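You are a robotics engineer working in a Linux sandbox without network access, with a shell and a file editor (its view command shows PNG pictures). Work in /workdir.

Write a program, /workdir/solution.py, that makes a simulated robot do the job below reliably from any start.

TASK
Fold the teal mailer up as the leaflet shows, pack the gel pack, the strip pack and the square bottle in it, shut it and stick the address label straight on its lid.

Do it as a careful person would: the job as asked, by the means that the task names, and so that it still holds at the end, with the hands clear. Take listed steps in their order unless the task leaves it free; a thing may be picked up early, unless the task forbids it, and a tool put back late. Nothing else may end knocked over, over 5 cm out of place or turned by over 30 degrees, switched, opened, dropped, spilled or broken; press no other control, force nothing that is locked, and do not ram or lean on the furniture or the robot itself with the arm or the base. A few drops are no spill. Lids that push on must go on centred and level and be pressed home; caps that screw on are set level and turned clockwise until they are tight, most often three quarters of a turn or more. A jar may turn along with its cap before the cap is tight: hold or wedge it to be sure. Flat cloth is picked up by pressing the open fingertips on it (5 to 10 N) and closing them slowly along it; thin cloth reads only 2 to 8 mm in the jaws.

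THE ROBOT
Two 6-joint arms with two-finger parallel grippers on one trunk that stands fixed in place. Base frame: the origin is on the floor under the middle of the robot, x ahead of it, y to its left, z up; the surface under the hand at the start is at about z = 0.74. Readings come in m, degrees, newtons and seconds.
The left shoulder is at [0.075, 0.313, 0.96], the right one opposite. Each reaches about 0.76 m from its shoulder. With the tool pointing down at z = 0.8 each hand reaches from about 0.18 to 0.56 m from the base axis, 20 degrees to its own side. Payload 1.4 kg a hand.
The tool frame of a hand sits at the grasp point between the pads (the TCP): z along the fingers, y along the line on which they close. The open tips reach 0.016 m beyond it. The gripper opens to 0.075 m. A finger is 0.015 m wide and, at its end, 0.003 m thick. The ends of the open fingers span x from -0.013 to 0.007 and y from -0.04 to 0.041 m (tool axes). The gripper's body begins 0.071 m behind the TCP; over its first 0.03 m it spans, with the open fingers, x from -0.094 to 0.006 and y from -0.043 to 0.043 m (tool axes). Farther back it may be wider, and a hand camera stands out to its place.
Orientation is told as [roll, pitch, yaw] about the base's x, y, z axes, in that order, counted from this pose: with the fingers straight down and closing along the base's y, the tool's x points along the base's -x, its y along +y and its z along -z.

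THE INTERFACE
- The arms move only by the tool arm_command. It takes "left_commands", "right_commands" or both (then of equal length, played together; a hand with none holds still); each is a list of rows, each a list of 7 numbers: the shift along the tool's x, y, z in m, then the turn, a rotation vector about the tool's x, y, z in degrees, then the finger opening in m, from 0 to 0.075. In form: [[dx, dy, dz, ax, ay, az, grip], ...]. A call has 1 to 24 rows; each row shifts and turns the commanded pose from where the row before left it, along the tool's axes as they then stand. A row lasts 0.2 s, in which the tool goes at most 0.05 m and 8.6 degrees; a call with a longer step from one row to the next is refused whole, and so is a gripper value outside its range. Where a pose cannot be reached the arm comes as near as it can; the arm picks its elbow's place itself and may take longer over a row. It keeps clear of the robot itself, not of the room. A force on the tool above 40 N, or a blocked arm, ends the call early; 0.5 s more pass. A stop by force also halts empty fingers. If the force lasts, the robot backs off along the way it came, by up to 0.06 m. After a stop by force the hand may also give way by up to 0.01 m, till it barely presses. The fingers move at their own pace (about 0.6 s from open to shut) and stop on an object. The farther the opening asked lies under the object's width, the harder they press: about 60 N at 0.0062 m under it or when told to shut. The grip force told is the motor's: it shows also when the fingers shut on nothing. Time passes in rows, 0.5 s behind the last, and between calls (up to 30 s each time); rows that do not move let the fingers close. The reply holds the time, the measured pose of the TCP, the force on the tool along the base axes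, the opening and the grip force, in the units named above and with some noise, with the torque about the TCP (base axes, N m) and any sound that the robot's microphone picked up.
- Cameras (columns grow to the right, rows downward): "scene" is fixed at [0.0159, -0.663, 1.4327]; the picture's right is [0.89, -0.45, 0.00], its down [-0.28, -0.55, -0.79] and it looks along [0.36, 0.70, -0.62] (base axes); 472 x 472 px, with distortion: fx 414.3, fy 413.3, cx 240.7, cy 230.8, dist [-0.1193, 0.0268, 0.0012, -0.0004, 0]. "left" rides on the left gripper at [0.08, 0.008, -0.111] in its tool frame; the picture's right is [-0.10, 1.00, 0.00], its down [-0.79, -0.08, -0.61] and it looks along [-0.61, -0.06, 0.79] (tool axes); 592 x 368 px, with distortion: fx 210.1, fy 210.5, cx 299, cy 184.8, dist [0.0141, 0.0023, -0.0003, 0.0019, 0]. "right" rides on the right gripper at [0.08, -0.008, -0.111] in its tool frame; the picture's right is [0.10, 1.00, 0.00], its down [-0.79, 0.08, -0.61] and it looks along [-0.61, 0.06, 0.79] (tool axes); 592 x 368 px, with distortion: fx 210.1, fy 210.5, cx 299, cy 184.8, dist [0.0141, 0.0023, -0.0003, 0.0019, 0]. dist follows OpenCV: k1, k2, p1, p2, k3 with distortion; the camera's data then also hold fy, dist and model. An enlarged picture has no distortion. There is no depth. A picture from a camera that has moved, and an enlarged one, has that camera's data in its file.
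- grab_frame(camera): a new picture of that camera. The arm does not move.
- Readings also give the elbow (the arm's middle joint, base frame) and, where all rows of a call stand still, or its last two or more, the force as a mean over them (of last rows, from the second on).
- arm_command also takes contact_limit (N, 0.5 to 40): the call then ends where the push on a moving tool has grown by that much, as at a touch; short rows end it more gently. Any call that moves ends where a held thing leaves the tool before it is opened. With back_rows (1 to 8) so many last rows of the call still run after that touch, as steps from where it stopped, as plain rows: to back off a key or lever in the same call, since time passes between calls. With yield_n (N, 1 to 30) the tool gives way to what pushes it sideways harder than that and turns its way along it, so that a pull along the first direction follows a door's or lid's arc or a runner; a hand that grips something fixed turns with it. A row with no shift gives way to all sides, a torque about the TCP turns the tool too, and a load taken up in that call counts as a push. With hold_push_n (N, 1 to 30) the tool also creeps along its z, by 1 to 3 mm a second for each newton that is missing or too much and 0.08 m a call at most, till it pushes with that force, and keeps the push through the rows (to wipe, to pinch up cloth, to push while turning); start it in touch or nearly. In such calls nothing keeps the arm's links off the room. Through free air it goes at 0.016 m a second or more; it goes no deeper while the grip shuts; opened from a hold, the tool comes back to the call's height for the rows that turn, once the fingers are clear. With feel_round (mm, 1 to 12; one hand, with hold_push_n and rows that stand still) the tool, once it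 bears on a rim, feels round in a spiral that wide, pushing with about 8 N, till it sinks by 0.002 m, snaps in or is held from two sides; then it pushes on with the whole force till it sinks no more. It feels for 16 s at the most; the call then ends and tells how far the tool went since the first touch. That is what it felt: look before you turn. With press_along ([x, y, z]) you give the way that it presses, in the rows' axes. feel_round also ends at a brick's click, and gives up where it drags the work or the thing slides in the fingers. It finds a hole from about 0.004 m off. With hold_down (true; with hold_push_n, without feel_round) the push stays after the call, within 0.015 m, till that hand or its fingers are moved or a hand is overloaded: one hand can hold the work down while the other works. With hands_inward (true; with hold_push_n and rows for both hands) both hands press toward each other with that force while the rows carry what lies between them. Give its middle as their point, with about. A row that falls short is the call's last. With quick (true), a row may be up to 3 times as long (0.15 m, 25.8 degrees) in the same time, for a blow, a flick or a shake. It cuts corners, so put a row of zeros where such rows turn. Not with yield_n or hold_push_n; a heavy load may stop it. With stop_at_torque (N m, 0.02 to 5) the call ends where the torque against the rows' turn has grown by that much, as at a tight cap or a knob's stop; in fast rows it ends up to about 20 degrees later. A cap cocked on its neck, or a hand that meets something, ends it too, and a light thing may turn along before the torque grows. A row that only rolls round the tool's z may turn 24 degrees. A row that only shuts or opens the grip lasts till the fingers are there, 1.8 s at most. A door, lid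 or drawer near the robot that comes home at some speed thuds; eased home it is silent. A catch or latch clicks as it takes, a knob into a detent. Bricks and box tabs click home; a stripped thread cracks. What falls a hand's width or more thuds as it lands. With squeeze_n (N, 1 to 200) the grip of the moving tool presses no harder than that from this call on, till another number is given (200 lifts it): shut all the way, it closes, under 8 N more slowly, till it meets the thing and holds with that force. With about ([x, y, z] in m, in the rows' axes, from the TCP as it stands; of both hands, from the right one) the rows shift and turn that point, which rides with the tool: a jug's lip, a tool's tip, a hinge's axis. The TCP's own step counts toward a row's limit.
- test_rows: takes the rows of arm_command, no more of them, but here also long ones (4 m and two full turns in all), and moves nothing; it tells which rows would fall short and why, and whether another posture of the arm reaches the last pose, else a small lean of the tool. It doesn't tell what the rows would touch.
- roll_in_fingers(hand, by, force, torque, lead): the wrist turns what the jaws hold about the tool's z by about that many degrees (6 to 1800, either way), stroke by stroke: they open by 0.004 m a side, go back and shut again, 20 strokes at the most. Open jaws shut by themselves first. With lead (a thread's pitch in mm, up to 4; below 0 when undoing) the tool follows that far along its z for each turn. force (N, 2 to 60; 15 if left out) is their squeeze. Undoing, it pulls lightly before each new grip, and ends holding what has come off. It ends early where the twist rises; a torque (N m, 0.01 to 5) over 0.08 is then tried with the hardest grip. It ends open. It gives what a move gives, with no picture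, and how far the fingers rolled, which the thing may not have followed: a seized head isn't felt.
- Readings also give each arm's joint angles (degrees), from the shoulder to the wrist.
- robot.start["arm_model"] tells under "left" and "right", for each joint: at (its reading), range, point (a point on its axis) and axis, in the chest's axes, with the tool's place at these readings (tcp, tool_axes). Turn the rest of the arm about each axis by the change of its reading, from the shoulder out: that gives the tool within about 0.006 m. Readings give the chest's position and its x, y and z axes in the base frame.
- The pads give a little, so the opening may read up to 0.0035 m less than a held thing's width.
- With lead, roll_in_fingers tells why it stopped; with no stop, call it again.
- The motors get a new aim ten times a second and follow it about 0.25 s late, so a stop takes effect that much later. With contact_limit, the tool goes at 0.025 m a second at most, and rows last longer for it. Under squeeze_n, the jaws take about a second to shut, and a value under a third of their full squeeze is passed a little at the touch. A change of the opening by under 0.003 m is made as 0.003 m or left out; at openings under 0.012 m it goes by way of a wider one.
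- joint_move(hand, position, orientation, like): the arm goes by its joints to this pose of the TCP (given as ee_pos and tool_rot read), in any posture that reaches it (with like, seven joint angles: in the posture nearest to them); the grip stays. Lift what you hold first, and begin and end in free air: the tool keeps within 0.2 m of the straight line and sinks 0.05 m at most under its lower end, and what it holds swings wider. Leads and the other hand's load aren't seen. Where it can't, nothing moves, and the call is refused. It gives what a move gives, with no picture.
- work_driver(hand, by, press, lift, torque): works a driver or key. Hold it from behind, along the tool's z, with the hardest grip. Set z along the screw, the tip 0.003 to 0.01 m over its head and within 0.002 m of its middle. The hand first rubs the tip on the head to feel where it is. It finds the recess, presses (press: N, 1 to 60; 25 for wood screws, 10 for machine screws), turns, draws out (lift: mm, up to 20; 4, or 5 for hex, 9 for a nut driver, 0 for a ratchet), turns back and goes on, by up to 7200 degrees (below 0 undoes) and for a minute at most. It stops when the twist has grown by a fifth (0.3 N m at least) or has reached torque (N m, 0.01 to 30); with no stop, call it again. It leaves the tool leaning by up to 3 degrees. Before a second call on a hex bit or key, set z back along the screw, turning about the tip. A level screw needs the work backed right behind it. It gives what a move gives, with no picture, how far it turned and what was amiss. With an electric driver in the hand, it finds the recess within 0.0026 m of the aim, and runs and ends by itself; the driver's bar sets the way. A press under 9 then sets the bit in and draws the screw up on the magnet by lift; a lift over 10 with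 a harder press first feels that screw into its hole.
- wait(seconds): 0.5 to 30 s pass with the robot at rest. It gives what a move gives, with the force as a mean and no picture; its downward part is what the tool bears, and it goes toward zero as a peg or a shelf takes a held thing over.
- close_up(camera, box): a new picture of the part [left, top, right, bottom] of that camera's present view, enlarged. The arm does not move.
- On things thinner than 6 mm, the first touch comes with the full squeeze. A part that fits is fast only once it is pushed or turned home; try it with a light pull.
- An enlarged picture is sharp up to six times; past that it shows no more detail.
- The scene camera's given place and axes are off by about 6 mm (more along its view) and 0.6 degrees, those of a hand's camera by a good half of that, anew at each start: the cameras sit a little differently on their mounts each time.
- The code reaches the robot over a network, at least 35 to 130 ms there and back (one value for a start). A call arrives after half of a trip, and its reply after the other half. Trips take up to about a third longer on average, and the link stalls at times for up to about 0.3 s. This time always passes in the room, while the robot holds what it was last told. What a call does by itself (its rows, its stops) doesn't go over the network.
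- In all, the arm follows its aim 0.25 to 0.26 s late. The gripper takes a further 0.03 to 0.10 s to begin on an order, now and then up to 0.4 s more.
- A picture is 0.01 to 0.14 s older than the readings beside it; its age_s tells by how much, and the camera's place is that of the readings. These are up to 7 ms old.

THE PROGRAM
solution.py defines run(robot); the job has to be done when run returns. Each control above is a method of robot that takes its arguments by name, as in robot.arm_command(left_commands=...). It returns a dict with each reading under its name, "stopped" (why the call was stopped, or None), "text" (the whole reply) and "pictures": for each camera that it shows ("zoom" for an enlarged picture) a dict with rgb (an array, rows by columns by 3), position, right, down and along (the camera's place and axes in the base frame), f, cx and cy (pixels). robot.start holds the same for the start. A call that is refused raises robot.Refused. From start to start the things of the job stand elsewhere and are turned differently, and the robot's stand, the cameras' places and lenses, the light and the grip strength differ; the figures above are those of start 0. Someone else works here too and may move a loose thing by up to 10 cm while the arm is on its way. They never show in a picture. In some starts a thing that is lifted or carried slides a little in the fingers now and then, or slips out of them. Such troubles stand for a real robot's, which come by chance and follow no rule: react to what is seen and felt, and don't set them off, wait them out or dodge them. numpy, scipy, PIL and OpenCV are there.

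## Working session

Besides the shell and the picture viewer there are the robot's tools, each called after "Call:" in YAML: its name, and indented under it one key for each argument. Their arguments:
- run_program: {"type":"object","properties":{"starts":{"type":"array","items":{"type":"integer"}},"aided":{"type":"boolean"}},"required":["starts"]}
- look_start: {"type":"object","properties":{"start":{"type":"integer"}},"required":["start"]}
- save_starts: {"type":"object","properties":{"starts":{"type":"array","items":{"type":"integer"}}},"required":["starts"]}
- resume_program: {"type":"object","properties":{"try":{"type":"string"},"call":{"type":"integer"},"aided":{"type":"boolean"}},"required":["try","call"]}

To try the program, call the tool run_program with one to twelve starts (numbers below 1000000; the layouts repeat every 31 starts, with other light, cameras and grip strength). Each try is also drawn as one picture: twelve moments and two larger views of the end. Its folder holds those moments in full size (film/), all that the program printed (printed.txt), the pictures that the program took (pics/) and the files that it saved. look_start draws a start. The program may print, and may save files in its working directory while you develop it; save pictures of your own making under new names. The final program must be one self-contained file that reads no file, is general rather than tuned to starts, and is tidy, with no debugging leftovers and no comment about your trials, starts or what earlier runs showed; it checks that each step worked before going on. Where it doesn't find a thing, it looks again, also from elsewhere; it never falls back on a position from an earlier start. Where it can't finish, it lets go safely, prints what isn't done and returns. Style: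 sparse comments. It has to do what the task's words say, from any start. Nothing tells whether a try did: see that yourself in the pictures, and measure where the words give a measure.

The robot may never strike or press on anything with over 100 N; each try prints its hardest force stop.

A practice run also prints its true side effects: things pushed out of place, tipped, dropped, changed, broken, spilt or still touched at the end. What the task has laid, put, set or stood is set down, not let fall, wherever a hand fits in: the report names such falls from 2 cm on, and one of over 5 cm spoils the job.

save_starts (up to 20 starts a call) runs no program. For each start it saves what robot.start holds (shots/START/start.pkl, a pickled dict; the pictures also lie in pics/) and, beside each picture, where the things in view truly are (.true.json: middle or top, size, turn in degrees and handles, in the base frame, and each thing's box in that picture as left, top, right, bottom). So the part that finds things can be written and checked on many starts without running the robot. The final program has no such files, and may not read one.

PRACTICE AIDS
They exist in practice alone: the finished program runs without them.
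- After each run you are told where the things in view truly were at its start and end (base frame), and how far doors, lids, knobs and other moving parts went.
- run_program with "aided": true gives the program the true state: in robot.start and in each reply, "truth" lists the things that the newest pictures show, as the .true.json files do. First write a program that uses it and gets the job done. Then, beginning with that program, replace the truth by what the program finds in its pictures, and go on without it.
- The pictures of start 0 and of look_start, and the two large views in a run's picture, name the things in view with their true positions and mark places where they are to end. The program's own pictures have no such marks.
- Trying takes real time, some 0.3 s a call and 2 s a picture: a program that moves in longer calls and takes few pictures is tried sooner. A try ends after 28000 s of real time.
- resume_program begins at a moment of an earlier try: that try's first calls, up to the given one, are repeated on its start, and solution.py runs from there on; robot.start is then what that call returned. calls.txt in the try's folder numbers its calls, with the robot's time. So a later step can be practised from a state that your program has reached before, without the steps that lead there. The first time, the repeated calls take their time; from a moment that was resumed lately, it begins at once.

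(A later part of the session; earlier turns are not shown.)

```bash
cd /workdir; sed -n 250,352p src/f_fold.py; grep -n "" runs/136_start153/log.txt | sed -n 1,200p | grep -v "find \|picked\|down " | cut -c1-190 | sed -n 15,110p
```

```text
            self.robot.wait(seconds=30)
            self.go(arm, *[pinch.aim(there, {'front': a}, press=(a - 80) / 6) for a in range(145, 84, -10)])
            self.let_go(arm)
            self.sight.expect('front', 85, 8)
            for s in (1, -1):
                self.sight.expect(('front ear', s), -28, 8)
        self.park(arm)
        self.look(self.left, self.right, moved=8)

    def fold_front(self):
        goal = self.plan(self.cranking, (-38, -8, max(self.edge + 80, 400), -40, -45), (18, 15, 80, 100, 35), SIGNS[1])[3:]
        for attempt in itertools.count():
            place, front = self.sight.place, self.sight.folds['front']
            if front > 75:
                return
            if attempt > 14:
                raise Failure('the front wall does not stay up')
            try:
                if front < max(12, 20 - attempt):
                    self.pry_front()
                elif front < 38 or np.linalg.norm(place[:2, 3] - goal[:2]) > 50 or abs(wrap(bearing(place[:, 0]) - goal[2])) > 20:
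                    self.bring_front(goal)
                else:
                    self.crank_front()
            except NoRoom:
                self.pry_front(min(300, apply(place, Y * -111)[0] + 20))

    def lift_to_lid(self):
        """One hand lifts the mailer by its front wall, so that the other can take the lid; then it is set down tipped."""
        left, right, start, front = self.left, self.right, self.sight.place, self.sight.folds['front']

        def stages(flip, along, slant, lid_slant, *there):
            wall, lid, place = Pinch('front', flip, along, 30, slant), Pinch('lid', -1, -76, 28, lid_slant), flat(*there)
            raised = tipped(shifted(place, Z * 35), 22)
            return wall, lid, [
                {right: wall.aim(start, {'front': front}, 40)},
                {right: wall.aim(raised, {'front': 52}), left: lid.aim(raised, {'front': 52}, 60)},
                {right: Aim(self.rest_pose(right), 0), left: lid.aim(place, {'back': 132, 'lid': -6}, press=10)},
                {left: lid.aim(raised, {'front': 52}, 60, back=85)}]

        def lifting(*values):
            return stages(*values)[2]

        values = self.plan(lifting, (45, 10, -62, *start[:2, 3], bearing(start[:, 0])), (30, 25, 12, 50, 60, 25), SIGNS[1])
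        (wall, lid, scenes), place = stages(*values), flat(*values[-3:])
        raised = shifted(place, Z * 35)
        self.travel(right, wall.aim(start, {'front': front}, 40, back=50), scenes[0][right])
        self.go(right, wall.aim(start, {'front': front}), rest=3)
        self.go(right, wall.aim(shifted(start, Z * 15), {'front': 55}), wall.aim(raised, {'front': 45}),
                wall.aim(raised, {'front': 30}), rest=4, speed=100)
        self.sight.expect_place(place, 5)
        shots = [self.sight.zoom('scene', np.vstack(list(self.card(scenes[1][left].folds).values())), 30),
                 self.sight.shoot('left')]
        tilt = max(range(0, 46, 2), key=lambda t: sum(shot.overlap(tipped(raised, t), {'front': 30 + t}) for shot in shots))
        taking = lid.aim(tipped(raised, tilt), {}, 60)
        self.things['shown'] = np.vstack(list(self.card(taking.folds).values()))
        self.travel(left, Aim(backed(taking.T, 85), 60))
        del self.things['shown']
        for short in (0, 6, 12):
            self.go(left, Aim(backed(taking.T, short), 60), Aim(backed(taking.T, short), 0), rest=3, speed=100)
            log('lid taken', tilt, short, left.width, right.width)
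            if left.width < 4.5:
                break
        if 1 < left.width < 4.5:
            self.grip = Pinch('lid', -1, lid.along - short, 32, lid.slant)
            self.body.move({right: [wall.aim(tipped(place, 16), {'front': front})],
                            left: [backed(lid.aim(tipped(place, 16), {}).T, short)]}, speed=80, rest=1)
        else:
            self.let_go(left, 60, 85)
            self.go(right, wall.aim(place, {'front': front}), speed=80, rest=1)
        self.let_go(right)

    def crank_back(self, back):
        """The right hand pins the floor while the left, which holds the lid, raises the back wall and folds it over."""
        left, right, place = self.left, self.right, self.sight.place

        def pinning(side, x, y, yaw, lean, toward):
            pin = Aim(place @ hand((x, y, 3), side + yaw, lean, toward), 0, -Z * 15)
            return [{right: pin, left: self.grip.aim(place, {'back': angle, 'lid': 0})} for angle in (45, 97)]

        def folding(angle, steep=False):
            aim = self.grip.aim(place, {'back': angle, 'lid': np.clip((70 - angle) / 4, -8, 0)})
            slope = min(180, angle + 70) if steep else angle
            aim.push = self.way((0, -sin(slope), cos(slope))) / cos(slope - angle)
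            return aim

        pin = self.plan_scenes(pinning, (40, 10, 0, 28, 90), (30, 15, 30, 8, 40), ((0,), (180,)))[0][right]
        self.travel(right, Aim(backed(pin.T, 60), 0))
        lying = self.grip.aim(place @ pose(Y * (8 if back < 45 else 0)), {'back': back, 'lid': 0})
        self.body.move({right: [Aim(shifted(pin.T, Z * 20), 0), Aim(pin.T, 0, -Z * 4), pin], left: [left.goal, lying]}, speed=80)
        effort = self.follow(left, folding, (max(back, 58),), 2, 9)
        self.sight.expect('back', max(back, 58) - 10, 8)
        self.sight.expect('lid', 10, 7)
        self.look(right, moved=12)
        place, self.grip = self.sight.place, self.grip.seen(self.sight, left.at)
        log('pinch', self.grip.along, self.grip.radius, self.grip.slant)
        effort = self.follow(left, folding, (76, 88, 95), effort, 9)
        self.follow(left, lambda angle: folding(angle, True), (95,), effort, 6)
        snap(self, 'held', ('scene',), arm=left)
        self.sight.expect('back', 92, 5)
        self.go(right, Aim(right.goal, 0), backed(right.goal, 70))
        self.park(right)
        most = max(angle for angle in range(110, 142, 2) if angle == 110 or left.room(folding(angle).T) > 2)
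28:[81] look 0.93 [0. 0.] err [-10.8   4.8  -0. ] 1.1 
29:[81] plan prying [ 1.  1.  1. 47.  9. 25.] [  6.  29. 140.  50.  50.  50.] 0.0 
30:[84] look 0.95 [0. 0.] err [-10.9   4.8  -0. ] 1.1 
31:[90] pry 3 32.1
32:[94] look 0.93 [0. 0.] err [-10.6   5.   -0. ] 1.4 
33:[94] plan prying [ 1.  1.  1. 46.  9. 24.] [  6.  30. 142.  50.  50.  50.] 0.0 
34:[97] look 0.95 [0. 0.] err [-10.7   4.9  -0. ] 1.4 
35:[103] pry 3 5.7
36:[107] look 0.93 [0. 0.] err [-10.2   5.1  -0. ] 0.9 
37:[107] plan prying [ 1.  1.  1. 46. 11. 24.] [  6.  28. 147.  50.  50.  50.] 0.0 
38:[110] look 0.95 [0. 0.] err [-10.2   4.9  -0. ] 0.9 
39:[119] pry 23.98 57.2
40:[123] look 0.92 [0. 0.] err [-10.8   4.8  -0. ] 0.7 front=7(+1)
41:[123] plan prying [ 1.  1.  1. 46. 10. 24.] [  6.  29. 144.  50.  50.  50.] 0.0 
42:[126] look 0.95 [0. 0.] err [-11.    4.8  -0. ] 0.7 front=7(+1)
43:[135] pry 24.14 57.4
44:[139] look 0.93 [0. 0.] err [-10.3   5.3  -0. ] 0.7 front=10(+1)
45:[139] plan prying [ 1.  1.  1. 46. 10. 24.] [  6.  28. 144.  50.  50.  50.] 0.0 
46:[142] look 0.95 [0. 0.] err [-10.4   5.1  -0. ] 0.7 front=10(+0)
47:[151] pry 24.15 56.8
48:[155] look 0.93 [0. 0.] err [-10.9   4.9  -0. ] 0.8 front=12(+0)
49:[155] plan prying [ 1.  1.  1. 46. 10. 24.] [  6.  28. 145.  50.  50.  50.] 0.0 
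50:[158] look 0.95 [0. 0.] err [-11.    4.7  -0. ] 0.8 front=12(+0)
51:[167] pry 24.1 55.1
52:[171] look 0.93 [0. 0.] err [-10.6   5.7  -0. ] 0.8 front=13(+1)
53:[171] plan bringing [  1.  -1.   1.  42.  -0. 445.  52. -32.] [ 6. 25. 70. 50. 50. 50.] 0.44 
54:[175] front taken 48.65 43.73 3.8
55:[176]    ! arm_command stopped in row 17 (right hand): the held thing left the tool; the comm []
56:[185] look 0.91 [0. 0.] err [-6.8  9.2 -0. ] 1.0 front=13(-0)
57:[185] plan bringing [  1.   1.   1.  42.   0. 447.  -7. -34.] [ 27.  25. 125.  50.  50.  50.] 0.0 
58:[188] front taken 48.12 44.32 3.6
59:[189]    ! arm_command stopped in row 10 (right hand): the held thing left the tool; the comm []
60:[198] look 0.91 [0. 0.] err [-6.9 10.8 -0. ] 1.5 front=16(+0)
61:[198] plan bringing [  1.   1.   1.  42.   0. 447.  -7. -34.] [ 28.  27. 148.  50.  50.  50.] 0.0 
62:[201] front taken 51.48 40.5 3.4
63:[209] look 0.9 [0. 0.] err [-5.7 10.9 -0. ] 1.9 front=28(+0)
64:[209] plan bringing [  1.   1.   1.  42.   0. 447.  -7. -34.] [ 29.  36. 154.  50.  50.  50.] 0.0 
65:[212] front taken 63.56 30.3 2.7
66:[220] look 0.9 [0. 0.] err [-6.1 10.7 -0. ] 1.2 front=40(+0)
67:[220] plan cranking [  1. -38.  -8. 452.   3. -34.] [15. 15. 79. 50. 50. 35.] 0.0 
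68:[224] front taken 65 30.3 2.1
69:[227] over [0.459, 0.0, 0.741] -36.0 t0 front=147 feL=-19 beL=1 feR=-19 | l at [-42.4 -23.4   7. ] goal [-38.  -26.3  13.8] F [  2.9   1.  -12.2] w 3.2
70:[235] look 0.95 [0. 0.] err [-5.8 11.2 -0. ] 1.3 feR=-26(+2) feL=-26(+1) front=83(-0)
71:[235] SAVED fold_front
72:[235] plan lifting [ -1.  37.  -4. -70. 475.   3. -32.] [ 6. 10. 20.  7. 18. 50.] 0.39 1l.casing:wL=7 2l.casing:wL=7
73:[242] lid taken 20 0 2.3 2.5
74:[245] plan pinning [ 0. 51. -4.  5. 20. 90.] [ 12.  11. 108.   8.   6.  50.] 0.4 
75:[249] follow 58 0.04 2.01 l at [-77.9 100.8  76.4] goal [-76.  101.7  77.8] F [ 2.4 -2.1 -0.8] w 2.3
76:[251] look 0.84 [0. 0.] err [-5.8 11.7 -0. ] 1.6 feR=-20(-4) feL=-26(+0) front=83(+0) back=48(-1) lid=9(+2)
77:[251] pinch -71.3 36.64 -70.04
78:[254] follow 95 1.68 3.13 l at [-71.7  51.4  97.4] goal [-71.3  49.7  95.9] F [-1.6 -3.   0.3] w 2.3
79:[255] follow 95 0.17 3.16 l at [-73.8  50.1  92.8] goal [-71.3  49.7  95.9] F [ 0.3 -3.2 -8.9] w 2.3
80:[256] held [0.461, -0.016, 0.741] -33.0 t0 wL=1 oR=1 front=83 beL=1 back=87 lid=3 feR=-20 | l at [-73.8  50.1  92.8] goal [-71.3  49.7  95.9] F [ 0.3 -3.2 -8.9] w 2.3
81:[262] follow 140.0 1.97 4.51 l at [-70.5 -15.8  69.6] goal [-71.3 -14.9  66. ] F [-1.5  0.  -4.4] w 2.3
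82:[263] follow 140 1.79 4.81 l at [-70.4 -16.1  69.5] goal [-71.3 -14.9  66. ] F [-2.   0.  -4.5] w 2.3
83:[264] over [0.462, -0.018, 0.741] -34.0 t0 wL=1 feL=-26 lid=-1 front=83 back=134 | l at [-70.4 -16.1  69.5] goal [-71.3 -14.9  66. ] F [-2.   0.  -4.5] w 2.3
84:[268] look 0.95 [0. 0.] err [-5.7 11.  -0. ] 1.1 feR=-20(-3) feL=-26(+0) front=83(+0) back=88(-1)
85:[268] pinch -72.76 34.91 -69.73
86:[268] SAVED fold_back
87:[268] plan tucking [424.  60. -77.] [  5.  14. 120.  13.   6.  50.] 0.02 
88:[273] look 0.92 [0. 0.] err [-11.2   2.4  -0. ] 2.0 feR=-20(-3) feL=-26(+0) front=83(+1) back=75(-1) lid=4(+1)
89:[273] kink 3.66 4.28 75
90:[276] look 0.91 [0. 0.] err [-11.4   2.4  -0. ] 2.1 feR=-20(-3) feL=-26(+0) front=83(+1) back=76(-1) lid=4(+1)
91:[276] kink 1.55 2.53 76
92:[279] look 0.91 [0. 0.] err [-11.5   2.2  -0. ] 2.1 feR=-20(-2) feL=-26(+0) front=83(+1) back=77(-1) lid=4(+1)
93:[279] kink 0.28 1.37 77
94:[279] plan sweeping [ 28.   0. 160.   0. 150.] [ 12.  32. 113.  30.  13.  50.] 0.0 
95:[287] follow 150 -0.81 1.17 r at [ 70.5 -36.5  19.4] goal [ 67.3 -32.5  22. ] F [-2.4  0.1 -2.3] w 0.0
96:[288] follow 150 -1.33 0.99 r at [ 69.4 -36.1  19.4] goal [ 67.3 -32.5  22. ] F [-1.6  0.  -1. ] w 0.0
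97:[291] ear 1 -1 84
98:[294] look 0.89 [0. 0.] err [-9.9  2.  -0. ] 1.7 feR=84(+1) feL=-26(+0) front=79(+4) back=76(-0) lid=4(+1)
99:[294] kink 0.75 1.72 76
100:[294] plan sweeping [ 34.   3. 180.  -3. 140.] [  8.  21. 221.  12.   6.  50.] 0.0 
101:[301] follow 150 0.38 1.08 r at [67.  33.8 21.5] goal [67.3 34.6 22. ] F [-1.2  1.9 -1. ] w 0.0
102:[302] follow 150 0.01 1.08 r at [66.3 33.7 22. ] goal [67.3 34.6 22. ] F [-1.1  1.9 -0.9] w 0.0
103:[305] ear 1 1 85
104:[308] look 0.79 [0. 0.] err [-10.4   2.2  -0. ] 1.1 feR=84(+1) feL=-26(+0) beR=85(-0) front=79(+4) back=86(+0) lid=4(+0)
105:[308] kink 2.32 2.9 86
106:[311] look 0.79 [0. 0.] err [-10.3   2.2  -0. ] 1.1 feR=84(+1) feL=-26(+0) beR=85(-0) front=79(+4) back=86(+0) lid=4(+0)
107:[311] kink 1.39 2.08 86
108:[311] plan pushing [ 70.   0.  15. 130.] [  8.  70. 114.  50.  15.  50.] 0.0 
109:[314] SAVED ears1
110:[314] plan rolling [ 30. 421. 115. -86.] [ 16.  36. 104.   7.   2.  50.] 0.6 1r.casing:wR=7 1r.finger:wR=2
111:[321] look 0.97 [0. 0.] err [-10.1  -1.5  -0. ] 1.6 feR=84(+1) feL=-26(+0) beR=85(-0) front=92(+0) back=86(-0) lid=4(+1)
112:[321] kink 1.92 2.65 86
113:[324] look 0.97 [0. 0.] err [-10.1  -1.5  -0. ] 1.6 feR=84(+1) feL=-26(+0) beR=85(-0) front=92(+0) back=86(-0) lid=4(+1)
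114:[324] kink 0.97 1.87 86
115:[324] plan rolling [-2. 34.] [47. 36. 92. 14.  4. 50.] 0.08 
116:[328] lifted [0.424, 0.106, 0.798] -89.0 t20 lid=1 back=70 feR=84 | r at [195.4  -2.3  10.5] goal [194.   -1.7  11. ] F [-2.1  1.  -1.2] w 0.0
117:[332] look 0.9 [0. 0.] err [-10.6  -0.9  -0. ] 1.8 iR=6(+1) feR=84(+1) tR=7(+0) oR=12(-1) feL=-26(+0) beR=85(-0) front=92(-0) back=87(-0)
118:[332] kink -0.15 0.81 87
119:[333] under [0.419, 0.106, 0.742] -88.0 t0 iR=6 tR=7 oR=12 lid=2 back=87 feR=84 beR=85 | r at [197.8  -4.7  10.3] goal [196.3  -3.9  10.9] F [-2.1  1.  -1.2] w 0.0
120:[336] follow 40 -0.97 1.32 r at [148.3   0.4  61.4] goal [147.8  -1.7  58.9] F [-3.2  1.9 -3.4] w 42.2
121:[337] strip 0.68 0.97 63
122:[338] steer 50 0 [ 1.4 -1.2 -3.6] 1.79 [ 0.   0.6 -1.3]
123:[344] steer 60 5 [ 2.3 -2.9 -2.7] 1.29 [ 0.  -1.1 -1.5]
```

View /workdir/runs/138_start1021/film.png

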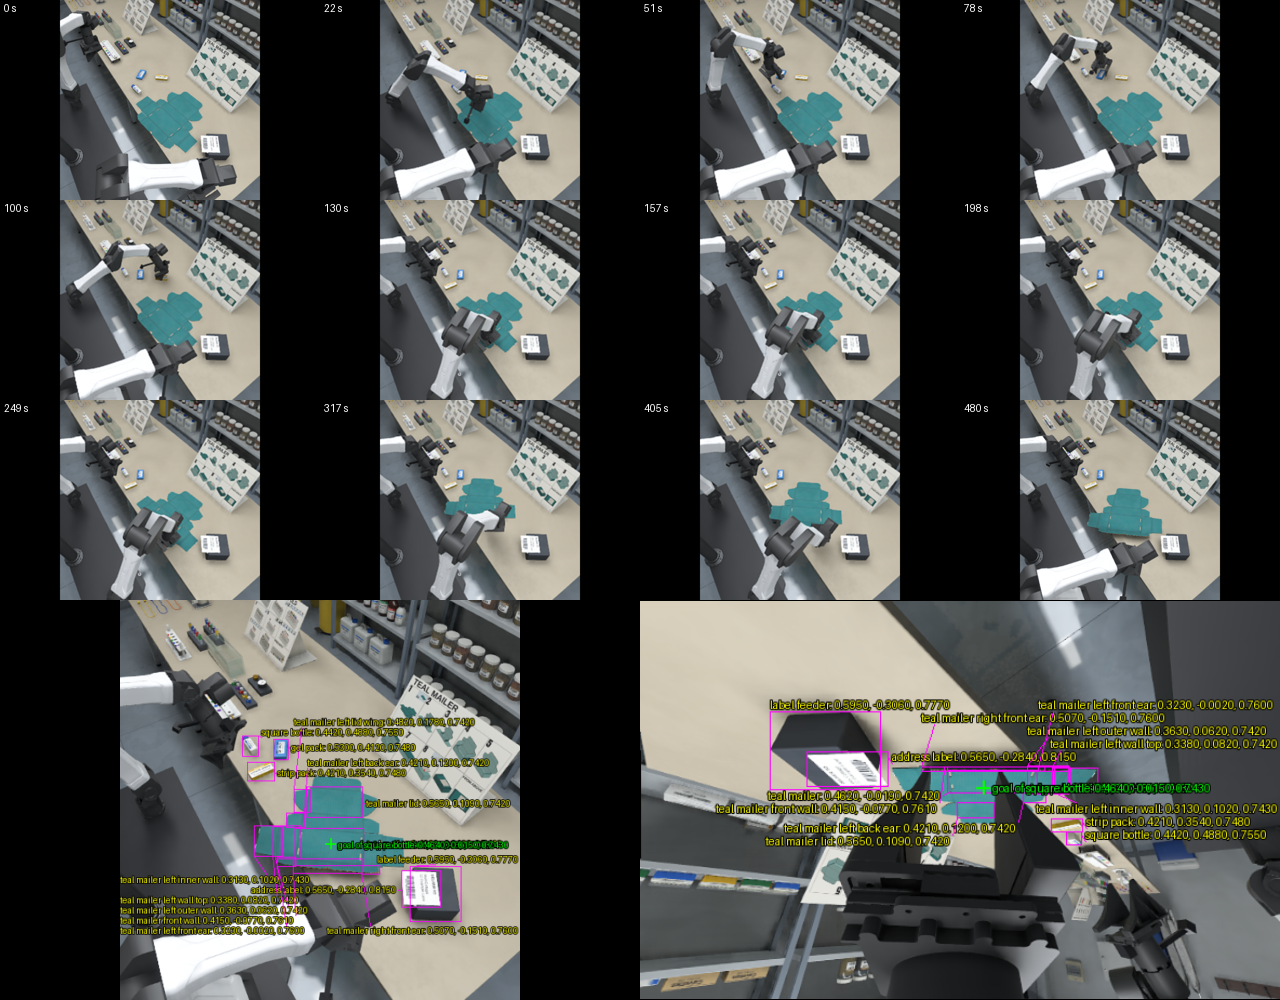

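```bash
cd /workdir; for d in runs/13[56]_start*; do s=${d##*start}; echo -n "$s L$((s%31)): "; sed -n '/SAVED make_room/,/SAVED fold_front/p' $d/log.txt | awk '/\] pry /{printf "pry%d/%d",$3,$4} /front taken/{printf "take(w%s)",$6} /left the tool/{printf "SLIP"} /plan prying/{p=$0; sub(/.*prying \[/,"",p); sub(/\].*/,"",p); gsub(/[. ]+/,",",p); if (p!=q && !n++) printf "[%s] ",p; q=p} /\] look /{f=0; if (match($0,/front=[0-9]+/)) f=substr($0,RSTART+6,RLENGTH-6); if (act) printf ">%s ",f; act=0} /\] pry |front taken/{act=1}'; echo; done; sed -n 75,280p runs/138_start1021/calls.txt | awk '{printf "%s:%s:%s ",$1,$2,substr($4,1,1)}' | cut -c1-2500
```

```text
124 L0: [,1,-1,1,45,0,28,] pry14/26>0 pry3/26>0 pry3/40>0 pry3/33>0 pry3/36>0 pry0/46>0 pry14/34>0 pry14/30>0 pry8/38>0 pry14/38>3 pry20/0>4 pry28/66>12 pry28/58>19 take(w2.6)>40 take(w2.4)>84 
125 L1: [-1,1,-1,45,0,28,] pry28/63>13 pry28/61>23 take(w2.4)>39 take(w2.1)>84 
129 L5: [,1,-1,1,45,0,28,] pry28/57>10 pry28/53>17 pry28/51>21 take(w2.8)>45 take(w2.2)>85 
130 L6: [,1,-1,1,45,0,28,] pry28/68>14 pry27/62>23 take(w2.6)>43 take(w2.2)>84 
132 L8: [,-1,-1,-1,67,-22,27,] pry14/43>6 pry14/39>7 pry28/64>18 take(w2.5)>37 take(w2.5)>42 take(w2.2)>84 
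133 L9: [-1,1,-1,45,0,28,] pry28/67>13 pry28/53>17 pry28/50>24 take(w2.4)>40 take(w2.4)>84 
134 L10: [,1,-1,1,45,0,28,] pry28/69>14 pry28/63>24 take(w2.7)>42 take(w2.1)>84 
135 L11: [-1,1,-1,45,0,28,] pry8/49>0 pry28/69>14 pry28/61>20 take(w2.4)>40 take(w2.1)>84 
136 L12: [,1,-1,1,45,0,28,] pry3/42>0 pry0/47>0 pry28/67>14 pry28/65>22 take(w2.8)>42 take(w2.0)>84 
137 L13: [-1,1,-1,45,0,28,] pry28/66>14 pry28/53>15 pry27/52>21 take(w2.5)>40 take(w2.2)>85 
138 L14: [,1,-1,1,45,0,28,] pry28/69>14 pry28/59>23 take(w6.0)>24 take(w5.6)>25 take(w5.2)>26 take(w4.4)>44 take(w2.0)>83 
139 L15: [,1,1,1,55,20,28,] pry3/36>0 pry3/34>0 pry3/35>0 pry28/58>10 pry27/54>16 pry28/54>20 take(w2.5)>41 take(w2.1)>84 
140 L16: [-1,1,-1,45,0,28,] pry28/56>8 pry28/55>15 pry28/52>20 take(w2.7)>40 take(w2.4)>85 
142 L18: [,1,-1,-1,45,0,28,] pry28/68>14 pry28/59>21 take(w6.5)>22 take(w2.5)>42 take(w2.5)>85 
143 L19: [,1,-1,1,45,0,28,] pry28/69>15 pry28/63>24 take(w2.4)>44 take(w2.1)>84 
144 L20: [,1,1,1,45,0,28,] pry28/60>11 pry28/67>23 take(w2.7)>45 take(w2.1)>84 
146 L22: [-1,1,-1,45,0,28,] pry14/45>6 pry28/53>11 pry28/54>14 pry28/53>13 pry28/54>19 take(w2.7)>40 take(w2.2)>84 
147 L23: [-1,1,1,45,0,28,] pry14/38>5 pry28/56>12 pry28/53>15 pry28/52>20 take(w2.5)>40 take(w2.2)>85 
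149 L25: [,1,1,1,45,0,28,] pry28/56>10 pry28/55>16 pry28/62>24 take(w2.6)>42 take(w2.2)>85 
150 L26: [,1,-1,1,45,0,28,] pry28/69>14 pry28/53>17 pry28/54>22 take(w2.3)>44 take(w2.3)>85 
151 L27: [,1,-1,1,49,4,27,] pry26/69>12 pry26/59>20 pry14/56>18 pry20/51>16 pry25/54>25 take(w2.3)>43 take(w2.3)>84 
152 L28: [,1,-1,1,45,0,28,] pry14/34>0 pry27/68>13 pry27/60>16 pry27/58>20 take(w2.7)>41 take(w2.4)>85 
153 L29: [,1,1,1,46,8,25,] pry3/22>0 pry3/32>0 pry3/5>0 pry23/57>7 pry24/57>10 pry24/56>12 pry24/55>13 take(w3.8)SLIP>13 take(w3.6)SLIP>16 take(w3.4)>28 take(w2.7)>40 take(w2.1)>83 
156 L1: [-1,1,-1,45,0,28,] pry28/66>14 pry28/60>22 take(w2.5)>39 take(w2.0)>83 
75:133.5:a 76:135.4:a 77:137.0:a 78:139.2:a 79:141.1:a 80:141.2:c 81:141.3:g 82:143.1:a 83:143.2:c 84:143.3:g 85:146.4:a 86:148.4:a 87:150.1:a 88:151.5:a 89:153.3:a 90:154.3:a 91:156.6:a 92:158.4:a 93:158.5:c 94:158.7:g 95:160.4:a 96:160.6:c 97:160.7:g 98:163.8:a 99:165.8:a 100:167.5:a 101:168.9:a 102:170.6:a 103:172.0:a 104:174.3:a 105:176.1:a 106:176.2:c 107:176.4:g 108:178.2:a 109:178.3:c 110:178.4:g 111:181.5:a 112:183.6:a 113:185.2:a 114:186.7:a 115:187.7:a 116:188.8:a 117:190.0:a 118:191.9:a 119:194.0:a 120:196.0:a 121:196.2:c 122:196.3:g 123:198.1:a 124:198.2:c 125:198.3:g 126:201.4:a 127:203.5:a 128:205.1:a 129:206.6:a 130:208.1:a 131:209.2:a 132:210.7:a 133:211.7:a 134:212.8:a 135:214.9:a 136:217.1:a 137:217.2:c 138:217.3:g 139:219.1:a 140:219.2:c 141:219.4:g 142:222.4:a 143:224.5:a 144:226.1:a 145:227.6:a 146:229.1:a 147:230.2:a 148:231.2:a 149:232.8:a 150:233.8:a 151:235.8:a 152:238.1:a 153:238.2:c 154:238.3:g 155:240.1:a 156:240.2:c 157:240.3:g 158:243.4:a 159:245.4:a 160:247.1:a 161:249.0:a 162:250.1:a 163:251.1:a 164:252.2:a 165:253.2:a 166:254.7:a 167:256.8:a 168:259.0:a 169:259.2:c 170:259.3:g 171:261.1:a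 172:261.2:c 173:261.3:g 174:264.4:a 175:266.5:a 176:268.2:a 177:269.6:a 178:271.3:a 179:272.3:a 180:273.4:a 181:274.4:a 182:275.4:a 183:277.5:a 184:279.7:a 185:279.9:c 186:280.0:g 187:300.9:a 188:303.9:a 189:305.8:a 190:310.2:a 191:311.6:a 192:313.5:a 193:315.5:a 194:316.6:a 195:317.4:j 196:322.5:a 197:322.6:c 198:322.7:g 199:322.9:g 200:329.1:a 201:332.2:a 202:334.0:a 203:337.0:a 204:338.4:a 205:340.2:a 206:342.1:a 207:343.1:a 208:344.0:j 209:348.2:a 210:348.4:c 211:348.5:g 212:348.6:g 213:354.4:a 214:357.5:a 215:359.3:a 216:362.1:a 217:363.5:a 218:365.5:a 219:367.3:a 220:368.5:a 221:369.3:j 222:373.6:a 223:373.7:c 224:373.9:g 225:374.0:g 226:379.8:a 227:382.8:a 228:384.6:a 229:387.3:a 230:388.8:a 231:390.6:a 232:392.4:a 233:393.5:a 234:394.3:j 235:399.0:a 236:399.1:c 237:399.2:g 238:399.4:g 239:405.2:a 240:408.2:a 241:410.1:a 242:412.7:a 243:414.4:a 244:416.0:a 245:417.8:a 246:418.9:a 247:419.7:j 248:424.0:a 249:424.1:c 250:424.2:g 251:424.4:g 252:430.2:a 253:433.2:a 254:435.1:a 255:437.7:a 256:439.6:a 257:441.4:a 258:442.5:a 259:446.8:a 260:446.9:c 261:447.1:g 262:447.2:g 263:452.7:a 264:455.7:a 265:457.4:a 266:460.0:a 267:461.9:a 268:463.7:a 269:464.8:a 270:469.5:a 271:469.6:c 272:469.7:g 273:469.9:g 274:472.0:a 275:473.4:a 276:475.1:a 277:475.9:j 278:477.1:a 279:478.8:a 280:480.0:a 
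```

```bash
cd /workdir; wc -l src/*.py solution.py; grep -n "def " src/f_fold.py
```

```text
    93 src/a_geom.py
   225 src/b_arm.py
    75 src/c_model.py
   122 src/c_room.py
   300 src/d_sight.py
   167 src/d_things.py
   256 src/e_job.py
   628 src/f_fold.py
   183 src/g_lid.py
   276 src/h_pack.py
   422 src/j_label.py
  2671 solution.py
  5418 total
3:def family(name):
8:def side_parts(s):
15:    def __init__(self, name, flip, along, radius, slant):
24:    def aim(self, place, folds, grip=0, press=0, back=0):
28:    def seen(self, sight, T):
37:def tipped(place, angle):
53:    def arm_at(self, s):
56:    def covering(self, shots):
62:    def look(self, *arms, moved=0):
84:    def let_go(self, arm, width=36, back=45):
88:    def follow(self, arm, aim_at, stops, effort, most):
103:    def steer(self, arm, aim_at, stops, effort, most, sure=True):
128:    def pry_pose(self, flip, x, pitch, roll, shift=0, rise=0):
135:    def pry_front(self, clear=245):
137:        def prying(side, flip, half, x, pitch, roll):
144:        def at(*where):
147:        def pressing(roll, grip, drive=6, press=25, share=1.0):
176:    def front_aims(self, flip, along, slant):
189:    def take_front(self, arm, *stance):
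200:    def carrying(self, pinch, there, angles, press, count):
205:    def cranking(self, flip, along, slant, *there):
211:    def bring_front(self, goal):
213:        def bringing(side, flip, half, along, slant, *there):
231:    def crank_front(self):
235:        def cranking(flip, along, slant, *there):
259:    def fold_front(self):
277:    def lift_to_lid(self):
281:        def stages(flip, along, slant, lid_slant, *there):
290:        def lifting(*values):
322:    def crank_back(self, back):
326:        def pinning(side, x, y, yaw, lean, toward):
330:        def folding(angle, steep=False):
364:    def fold_back(self):
381:    def holding(self, place, press=12, lift=0, back=90):
388:    def ear_aim(self, place, s, t, angle, lean, yaw, toward, last_yaw, last_toward):
398:    def ear_scenes(self, place, s, t, *stance):
402:    def fold_ear(self, s, t, leaning):
406:        def sweeping(*stance):
409:        def aim_at(angle):
428:    def right_front(self, s):
432:        def pushing(x, yaw, lean, toward):
442:    def side_aim(self, place, s, stage, y, pitch, table=ROLL):
450:    def side_scenes(self, place, s, *stance):
453:    def raise_strip(self, s, stance):
457:        def aim_at(stage):
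483:    def roll_side(self, s):
486:        def rolling(*stance):
489:        def aim_at(stage):
509:    def straddling(self, s, pitch, grip, roll=0, press=0, z=13):
515:    def latch_side(self, arm, s, pitch):
541:    def take_side(self, s):
544:        def taking(along, slant):
555:    def carry(self, holder, place, back=90, rounds=1):
564:    def steady(self, holder, back=90, rounds=5):
585:    def fold_side(self, s):
589:        def tucking(*there):
593:        def rolling(pitch, *there):
613:    def fold_sides(self):
623:    def set_tray(self, place):
```

```bash
cd /workdir; sed -n 1,330p src/f_fold.py
```

```text
# ---------------------------------------------------------------- folding

def family(name):
    """A panel and all that hangs on it."""
    return [name] + [n for child in CREASES if PANELS[child][0] == name for n in family(child)]


def side_parts(s):
    return family(('outer', s)) + [('front ear', s), ('back ear', s)]


class Pinch:
    """Where the fingertips hold a panel: this far along its crease and from it, slanting toward the crease's end."""

    def __init__(self, name, flip, along, radius, slant):
        _, at, out, _ = PANELS[name]
        side = abs(np.cross(out, Z))
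        z = -out * cos(slant) - side * sin(slant)
        self.name, self.flip, self.along, self.radius, self.slant = name, flip, along, radius, slant
        double = name[0] == 'outer'
        self.local = pose(at + side * along + out * radius + double * 3.3 * Z, np.c_[np.cross(flip * Z, z), flip * Z, z])
        self.touch = side_parts(name[1]) if double else family(name)

    def aim(self, place, folds, grip=0, press=0, back=0):
        T = backed(place @ frames(folds)[self.name] @ self.local, back)
        return Aim(T, grip, -Z * press, {**folds, 'place': place}, () if grip else self.touch)

    def seen(self, sight, T):
        """The pinch that a hand at T really has."""
        parent, at, out, _ = PANELS[self.name]
        side = abs(np.cross(out, Z))
        T = inv(sight.place @ frames(sight.folds)[parent]) @ T
        p = T[:3, 3] - at
        return Pinch(self.name, self.flip, p @ side, np.hypot(p @ out, p[2]), -np.degrees(np.arcsin(T[:3, 2] @ side)))


def tipped(place, angle):
    """The mailer tipped up about its front crease."""
    return place @ about(vec(0, -54, 0), X * angle)


class Folder(Mover):
    EAR_STANCES = {-1: (28, 0, 160, 0, 150), 1: (38, 0, 180, 0, 145)}
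    # The inner fingertip's x and z, the hand's roll and opening, and the folds of the outer wall and the rest.
    ROLL = np.array([(234, 12, 38, 0, 0, 0), (194, 11, 42, 0, 11, 12), (188, 30, 42, 0, 20, 16), (164, 50, 36, 0, 35, 25),
                     (130, 70, 32, 42, 58, 25), (98, 81, 29, 68, 88, 20), (73, 78, 26, 66, 90, 60),
                     (52, 68, 20, 62, 90, 85), (54, 48, 12, 55, 90, 110), (62, 30, 4, 44, 90, 135),
                     (70, 19, 0, 35, 90, 150), (87, 38, 0, 16, 90, 178)], float)
    ROLL_AGAIN = np.vstack([ROLL[:4], [(130, 84, 38, 75, 50, 115), (95, 84, 38, 75, 60, 115), (66, 82, 38, 62, 80, 115),
                                       (57, 76, 34, 53, 90, 115), (57, 50, 16, 46, 90, 120)], ROLL[9:]])
    grip, misfit = None, np.eye(4)

    def arm_at(self, s):
        return self.right if s > 0 else self.left

    def covering(self, shots):
        """The place, roughly, at which the mailer best covers the teal in the pictures."""
        place, folds = self.sight.place, self.sight.folds
        offset = climb(lambda d: sum(shot.overlap(place @ flat(*d * (6, 6, 3), 0), folds) for shot in shots), 3, (4, 2, 1))
        return place @ flat(*offset * (6, 6, 3), 0)

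    def look(self, *arms, moved=0):
        """Fits the mailer to new pictures; searches for it where it doesn't lie as expected."""
        sight, best = self.sight, (-1,)
        if moved:
            sight.expect_place(sight.place, moved)
        before = sight.x.copy(), sight.P.copy()
        for _ in range(3):
            shots = [sight.zoom('scene', np.vstack(list(self.card({}).values())), 8 + moved / 2)]
            shots += [sight.shoot(arm.name) for arm in arms]
            share = sight.fit(shots, [r for r in (30, 24, 18) if r < 2 * moved] + [14, 10, 6, 4, 3])
            best = max(best, (share, sight.x.copy(), sight.P.copy()), key=lambda fit: fit[0])
            place = self.covering(shots)
            change = inv(sight.place) @ place
            log('look', share, change[:2, 3], err(self))
            if np.linalg.norm([*change[:2, 3], 2 * bearing(change[:, 0])]) < (17.9 if share > 0.4 else 5):
                break
            sight.keep(*before)
            sight.expect_place(place, 12)
            moved = max(moved, 12)
        sight.keep(*best[1:])
        return best[0]

    def let_go(self, arm, width=36, back=45):
        self.go(arm, Aim(arm.goal, arm.grip), Aim(arm.goal, width), rest=2)
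        self.go(arm, in_reach(arm, backed(arm.goal, back)))

    def follow(self, arm, aim_at, stops, effort, most):
        """Goes through the stops against a crease, each time with as much more effort as the last step lacked.

        The aims' pushes are those for each newton of effort along the way.
        """
        for stop in stops:
            aim = aim_at(stop)
            ahead = unit((aim.T - aim_at(stop - 1).T)[:3, 3])
            aim.push *= effort
            self.go(arm, aim, speed=90)
            lag = (arm.goal - arm.at)[:3, 3] @ ahead
            effort = float(np.clip(effort + 0.9 * arm.stiffness(ahead) * lag, 0.5, most))
            if stop == stops[-1]: log('follow', stop, lag, effort, state(self, arm))
        return effort

    def steer(self, arm, aim_at, stops, effort, most, sure=True):
        """Goes through the stops against a crease, with as much push as it takes to get to each.

        The aims' pushes give the way in which the effort is expected.
        """
        aside = np.zeros(3)
        for stop in stops:
            for attempt in range(7):
                aim = aim_at(stop)
                ahead = unit(aim.push)
                aim.push = ahead * effort + aside
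                self.go(arm, aim, speed=70)
                lag = (aim_at(stop).T - arm.at)[:3, 3]
                more, behind = 0.8 * arm.push_for(lag), lag @ ahead
                effort = float(np.clip(effort + more @ ahead + 0.3 * attempt * (behind > 3), 0, most))
                aside += more - ahead * (more @ ahead)
                aside *= min(1, most / 2 / (np.linalg.norm(aside) + 1e-9))
                if behind < 3.5 and np.linalg.norm(lag - behind * ahead) < 4:
                    break
            log('steer', stop, attempt, self.sight.place[:3, :3].T @ lag, effort, self.sight.place[:3, :3].T @ aside)
            if behind > 7 and sure:
                raise Failure('a crease does not give')
            aside /= 2
        return effort

    def pry_pose(self, flip, x, pitch, roll, shift=0, rise=0):
        """Open fingers, one tip at the front wall's edge and one on the floor; a roll below 0 lifts the second."""
        R = turn(X * -roll) @ turn(Y * pitch) @ turn(Z * 90 * (1 - flip)) @ DOWN
        across = turn(X * -roll) @ Y * 37.5
        edge = vec(x, shift - 111.3, rise)
        return self.sight.place @ pose(edge + (across if roll < -2.3 else vec(0, 75, 3) - across), R)

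    def pry_front(self, clear=245):
        """Catches the front wall's edge with one fingertip and levers it up about the other, which holds the floor down."""
        def prying(side, flip, half, x, pitch, roll):
            return [{self.arm_at(side): Aim(self.pry_pose(flip, half * x, pitch, *where), 75, -Z * press, touch=family('front'))}
                    for where, press in (((-8, -10, 35), 0), ((0,), 20), ((roll,), 20))]

        side, flip, half, x, pitch, most = self.plan(prying, (45, 0, 28), (22, 22, 8), SIGNS[3])
        arm = self.arm_at(side)

        def at(*where):
            return self.pry_pose(flip, half * x, pitch, *where)

        def pressing(roll, grip, drive=6, press=25, share=1.0):
            T = about(apply(level, Y * flip * 37.5), self.way(-X) * (roll + 2.3)) @ level
            return Aim(T, grip, self.way((0, drive, -press)), twist=np.cross(T[:3, 1] * flip * 39, -Z * press * share))

        self.travel(arm, Aim(at(-8, -10, 35), 75), rest=1)
        self.look(arm, moved=6)
        self.go(arm, at(-8, -10, 10), Aim(at(-8, -10), 75, -Z * 2), Aim(at(-8, 7), 75, self.way((0, 1, -2))), speed=30, rest=1)
        cramped = clear - apply(self.sight.place, Y * -111)[0]
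        if cramped > 15:
            self.go(arm, Aim(at(-8, cramped + 10), 75, self.way((0, 1, -2))), at(-8, cramped, 40), speed=40)
            self.sight.expect_place(self.sight.place @ pose(Y * (cramped + 8)), 1)
            return self.look(arm, moved=16)
        shift = (arm.at - at(-8))[:3, 3] @ self.way(Y)
        self.go(arm, Aim(at(-2.3, shift), 75, self.way((0, 1.5, -16))), speed=30, rest=2)
        level, reached = arm.at, 0
        self.go(arm, pressing(-2.3, 75, share=0.9), rest=1)
        self.go(arm, pressing(-2.3, 0, share=0.9), rest=3, squeeze_n=11)
        for roll, press in ((3, 25), (8, 24), (14, 22), (20, 22), (most, 22)):
            if self.go(arm, pressing(roll, 0, press=press), spin=20, again=0)['stopped'] or arm.width < 50:
                break
            reached = roll
        log('pry', reached, arm.width)
        self.go(arm, Aim(pressing(reached, 0).T, 75, -Z * 12), rest=3, squeeze_n=200)
        self.go(arm, pressing(reached, 0).T, at(0, -5, 45))
        front = self.sight.folds['front']
        self.sight.expect('front', max(front, 0.5 * (front + 1.2 * reached - 8)), 5)
        self.sight.expect_place(self.sight.place @ pose(Y * max(0, shift)), 1)
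        self.look(arm, moved=8)

    def front_aims(self, flip, along, slant):
        """Steep open fingers come down before the raised front wall, move on till its edge touches them, and shut."""
        place, front = self.sight.place, self.sight.folds['front']
        steep = max(front, min(front + 35, 65))
        depth = min(27, (57.3 * sin(front) - 5 * cos(steep) - 6 * abs(sin(slant))) / sin(steep))
        pinch = Pinch('front', flip, along, 57.3 - depth, slant)
        shut = shifted(pinch.aim(place, {'front': steep}).T,
                       57.3 * self.way((0, cos(steep) - cos(front), sin(front) - sin(steep))))
        wide = shifted(shut, 17 * self.way((0, sin(steep), cos(steep))))
        before = shifted(wide, self.way(-Y) * 12)
        return pinch, steep, [Aim(T, grip, touch=family('front')) for T, grip in (
            (backed(before, 45), 38), (before, 38), (shifted(wide, self.way(Y) * 3), 38), (shut, 0))]

    def take_front(self, arm, *stance):
        pinch, steep, aims = self.front_aims(*stance)
        self.travel(arm, aims[0])
        self.go(arm, *aims[1:], speed=50, rest=3)
        self.go(arm, pinch.aim(self.sight.place, {'front': steep}, press=6), speed=50, rest=2)
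        log('front taken', steep, pinch.radius, arm.width)
        if not 1 < arm.width < 4.5:
            self.let_go(arm)
            return None
        return pinch, steep

    def carrying(self, pinch, there, angles, press, count):
        """Aims that slide the mailer to a place while the front wall's fold goes from one angle to another."""
        return [pinch.aim(blend(self.sight.place, there, t), {'front': np.interp(t, (0, 1), angles)}, press=press)
                for t in np.linspace(0, 1, count)]

    def cranking(self, flip, along, slant, *there):
        pinch = Pinch('front', flip, along, 33, slant)
        aims = [pinch.aim(flat(*there), {'front': front}, press=press) for front, press in ((60, 0), (100, 8), (156, 16))]
        aims[-1].T = shifted(aims[-1].T, Z * 12)
        return [{self.left: aim} for aim in aims]

    def bring_front(self, goal):
        """Takes the front wall with either hand, bends it up and slides the mailer toward this place."""
        def bringing(side, flip, half, along, slant, *there):
            pinch, steep, aims = self.front_aims(flip, half * along, slant)
            aims = aims[:3:2] + self.carrying(pinch, flat(*there), (steep, 90), 7, 4) + [pinch.aim(flat(*there), {'front': 62})]
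            return [{self.arm_at(side): aim} for aim in aims]

        side, flip, half, along, slant, *there = self.plan(bringing, (42, 0, *goal), (20, 25, 60, 120, 70), SIGNS[3], 4)
        arm, there = self.arm_at(side), flat(*there)
        taken = self.take_front(arm, flip, half * along, slant)
        if taken:
            pinch, steep = taken
            self.go(arm, *self.carrying(pinch, there, (steep, 90), 7, 9), speed=100, rest=1)
            self.go(arm, *[pinch.aim(there, {'front': a}, press=4) for a in (75, 62)])
            self.let_go(arm)
            self.sight.expect_place(there, 6)
            self.sight.expect('front', 50, 8)
        self.park(arm)
        self.look(self.left, self.right, moved=14)

    def crank_front(self):
        """Folds the front wall so far over that it springs back to upright."""
        arm = self.left

        def cranking(flip, along, slant, *there):
            taking = [{arm: aim} for aim in self.front_aims(flip, along, slant)[2][:3:2]]
            return taking + self.cranking(flip, along, slant, *there)

        start = self.sight.place
        flip, along, slant, *there = self.plan(cranking, (-38, -8, *start[:2, 3], bearing(start[:, 0])), (18, 15, 50, 60, 25),
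                                               SIGNS[1], 4)
        taken, there = self.take_front(arm, flip, along, slant), flat(*there)
        if taken:
            pinch, steep = taken
            self.go(arm, *self.carrying(pinch, there, (steep, 70), 3, 4), rest=1)
            self.sight.expect_place(there, 6)
            over = [pinch.aim(there, {'front': a}, press=8 + max(0, a - 110) / 5) for a in np.linspace(80, 156, 9)]
            self.go(arm, *over, rest=1)
            snap(self, 'over', arm=arm)
            self.robot.wait(seconds=30)
            self.go(arm, *[pinch.aim(there, {'front': a}, press=(a - 80) / 6) for a in range(145, 84, -10)])
            self.let_go(arm)
            self.sight.expect('front', 85, 8)
            for s in (1, -1):
                self.sight.expect(('front ear', s), -28, 8)
        self.park(arm)
        self.look(self.left, self.right, moved=8)

    def fold_front(self):
        goal = self.plan(self.cranking, (-38, -8, max(self.edge + 80, 400), -40, -45), (18, 15, 80, 100, 35), SIGNS[1])[3:]
        for attempt in itertools.count():
            place, front = self.sight.place, self.sight.folds['front']
            if front > 75:
                return
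            if attempt > 14:
                raise Failure('the front wall does not stay up')
            try:
                if front < max(12, 20 - attempt):
                    self.pry_front()
                elif front < 38 or np.linalg.norm(place[:2, 3] - goal[:2]) > 50 or abs(wrap(bearing(place[:, 0]) - goal[2])) > 20:
                    self.bring_front(goal)
                else:
                    self.crank_front()
            except NoRoom:
                self.pry_front(min(300, apply(place, Y * -111)[0] + 20))

    def lift_to_lid(self):
        """One hand lifts the mailer by its front wall, so that the other can take the lid; then it is set down tipped."""
        left, right, start, front = self.left, self.right, self.sight.place, self.sight.folds['front']

        def stages(flip, along, slant, lid_slant, *there):
            wall, lid, place = Pinch('front', flip, along, 30, slant), Pinch('lid', -1, -76, 28, lid_slant), flat(*there)
            raised = tipped(shifted(place, Z * 35), 22)
            return wall, lid, [
                {right: wall.aim(start, {'front': front}, 40)},
                {right: wall.aim(raised, {'front': 52}), left: lid.aim(raised, {'front': 52}, 60)},
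                {right: Aim(self.rest_pose(right), 0), left: lid.aim(place, {'back': 132, 'lid': -6}, press=10)},
                {left: lid.aim(raised, {'front': 52}, 60, back=85)}]

        def lifting(*values):
            return stages(*values)[2]

        values = self.plan(lifting, (45, 10, -62, *start[:2, 3], bearing(start[:, 0])), (30, 25, 12, 50, 60, 25), SIGNS[1])
        (wall, lid, scenes), place = stages(*values), flat(*values[-3:])
        raised = shifted(place, Z * 35)
        self.travel(right, wall.aim(start, {'front': front}, 40, back=50), scenes[0][right])
        self.go(right, wall.aim(start, {'front': front}), rest=3)
        self.go(right, wall.aim(shifted(start, Z * 15), {'front': 55}), wall.aim(raised, {'front': 45}),
                wall.aim(raised, {'front': 30}), rest=4, speed=100)
        self.sight.expect_place(place, 5)
        shots = [self.sight.zoom('scene', np.vstack(list(self.card(scenes[1][left].folds).values())), 30),
                 self.sight.shoot('left')]
        tilt = max(range(0, 46, 2), key=lambda t: sum(shot.overlap(tipped(raised, t), {'front': 30 + t}) for shot in shots))
        taking = lid.aim(tipped(raised, tilt), {}, 60)
        self.things['shown'] = np.vstack(list(self.card(taking.folds).values()))
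        self.travel(left, Aim(backed(taking.T, 85), 60))
        del self.things['shown']
        for short in (0, 6, 12):
            self.go(left, Aim(backed(taking.T, short), 60), Aim(backed(taking.T, short), 0), rest=3, speed=100)
            log('lid taken', tilt, short, left.width, right.width)
            if left.width < 4.5:
                break
        if 1 < left.width < 4.5:
            self.grip = Pinch('lid', -1, lid.along - short, 32, lid.slant)
            self.body.move({right: [wall.aim(tipped(place, 16), {'front': front})],
                            left: [backed(lid.aim(tipped(place, 16), {}).T, short)]}, speed=80, rest=1)
        else:
            self.let_go(left, 60, 85)
            self.go(right, wall.aim(place, {'front': front}), speed=80, rest=1)
        self.let_go(right)

    def crank_back(self, back):
        """The right hand pins the floor while the left, which holds the lid, raises the back wall and folds it over."""
        left, right, place = self.left, self.right, self.sight.place

        def pinning(side, x, y, yaw, lean, toward):
            pin = Aim(place @ hand((x, y, 3), side + yaw, lean, toward), 0, -Z * 15)
            return [{right: pin, left: self.grip.aim(place, {'back': angle, 'lid': 0})} for angle in (45, 97)]

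        def folding(angle, steep=False):
```

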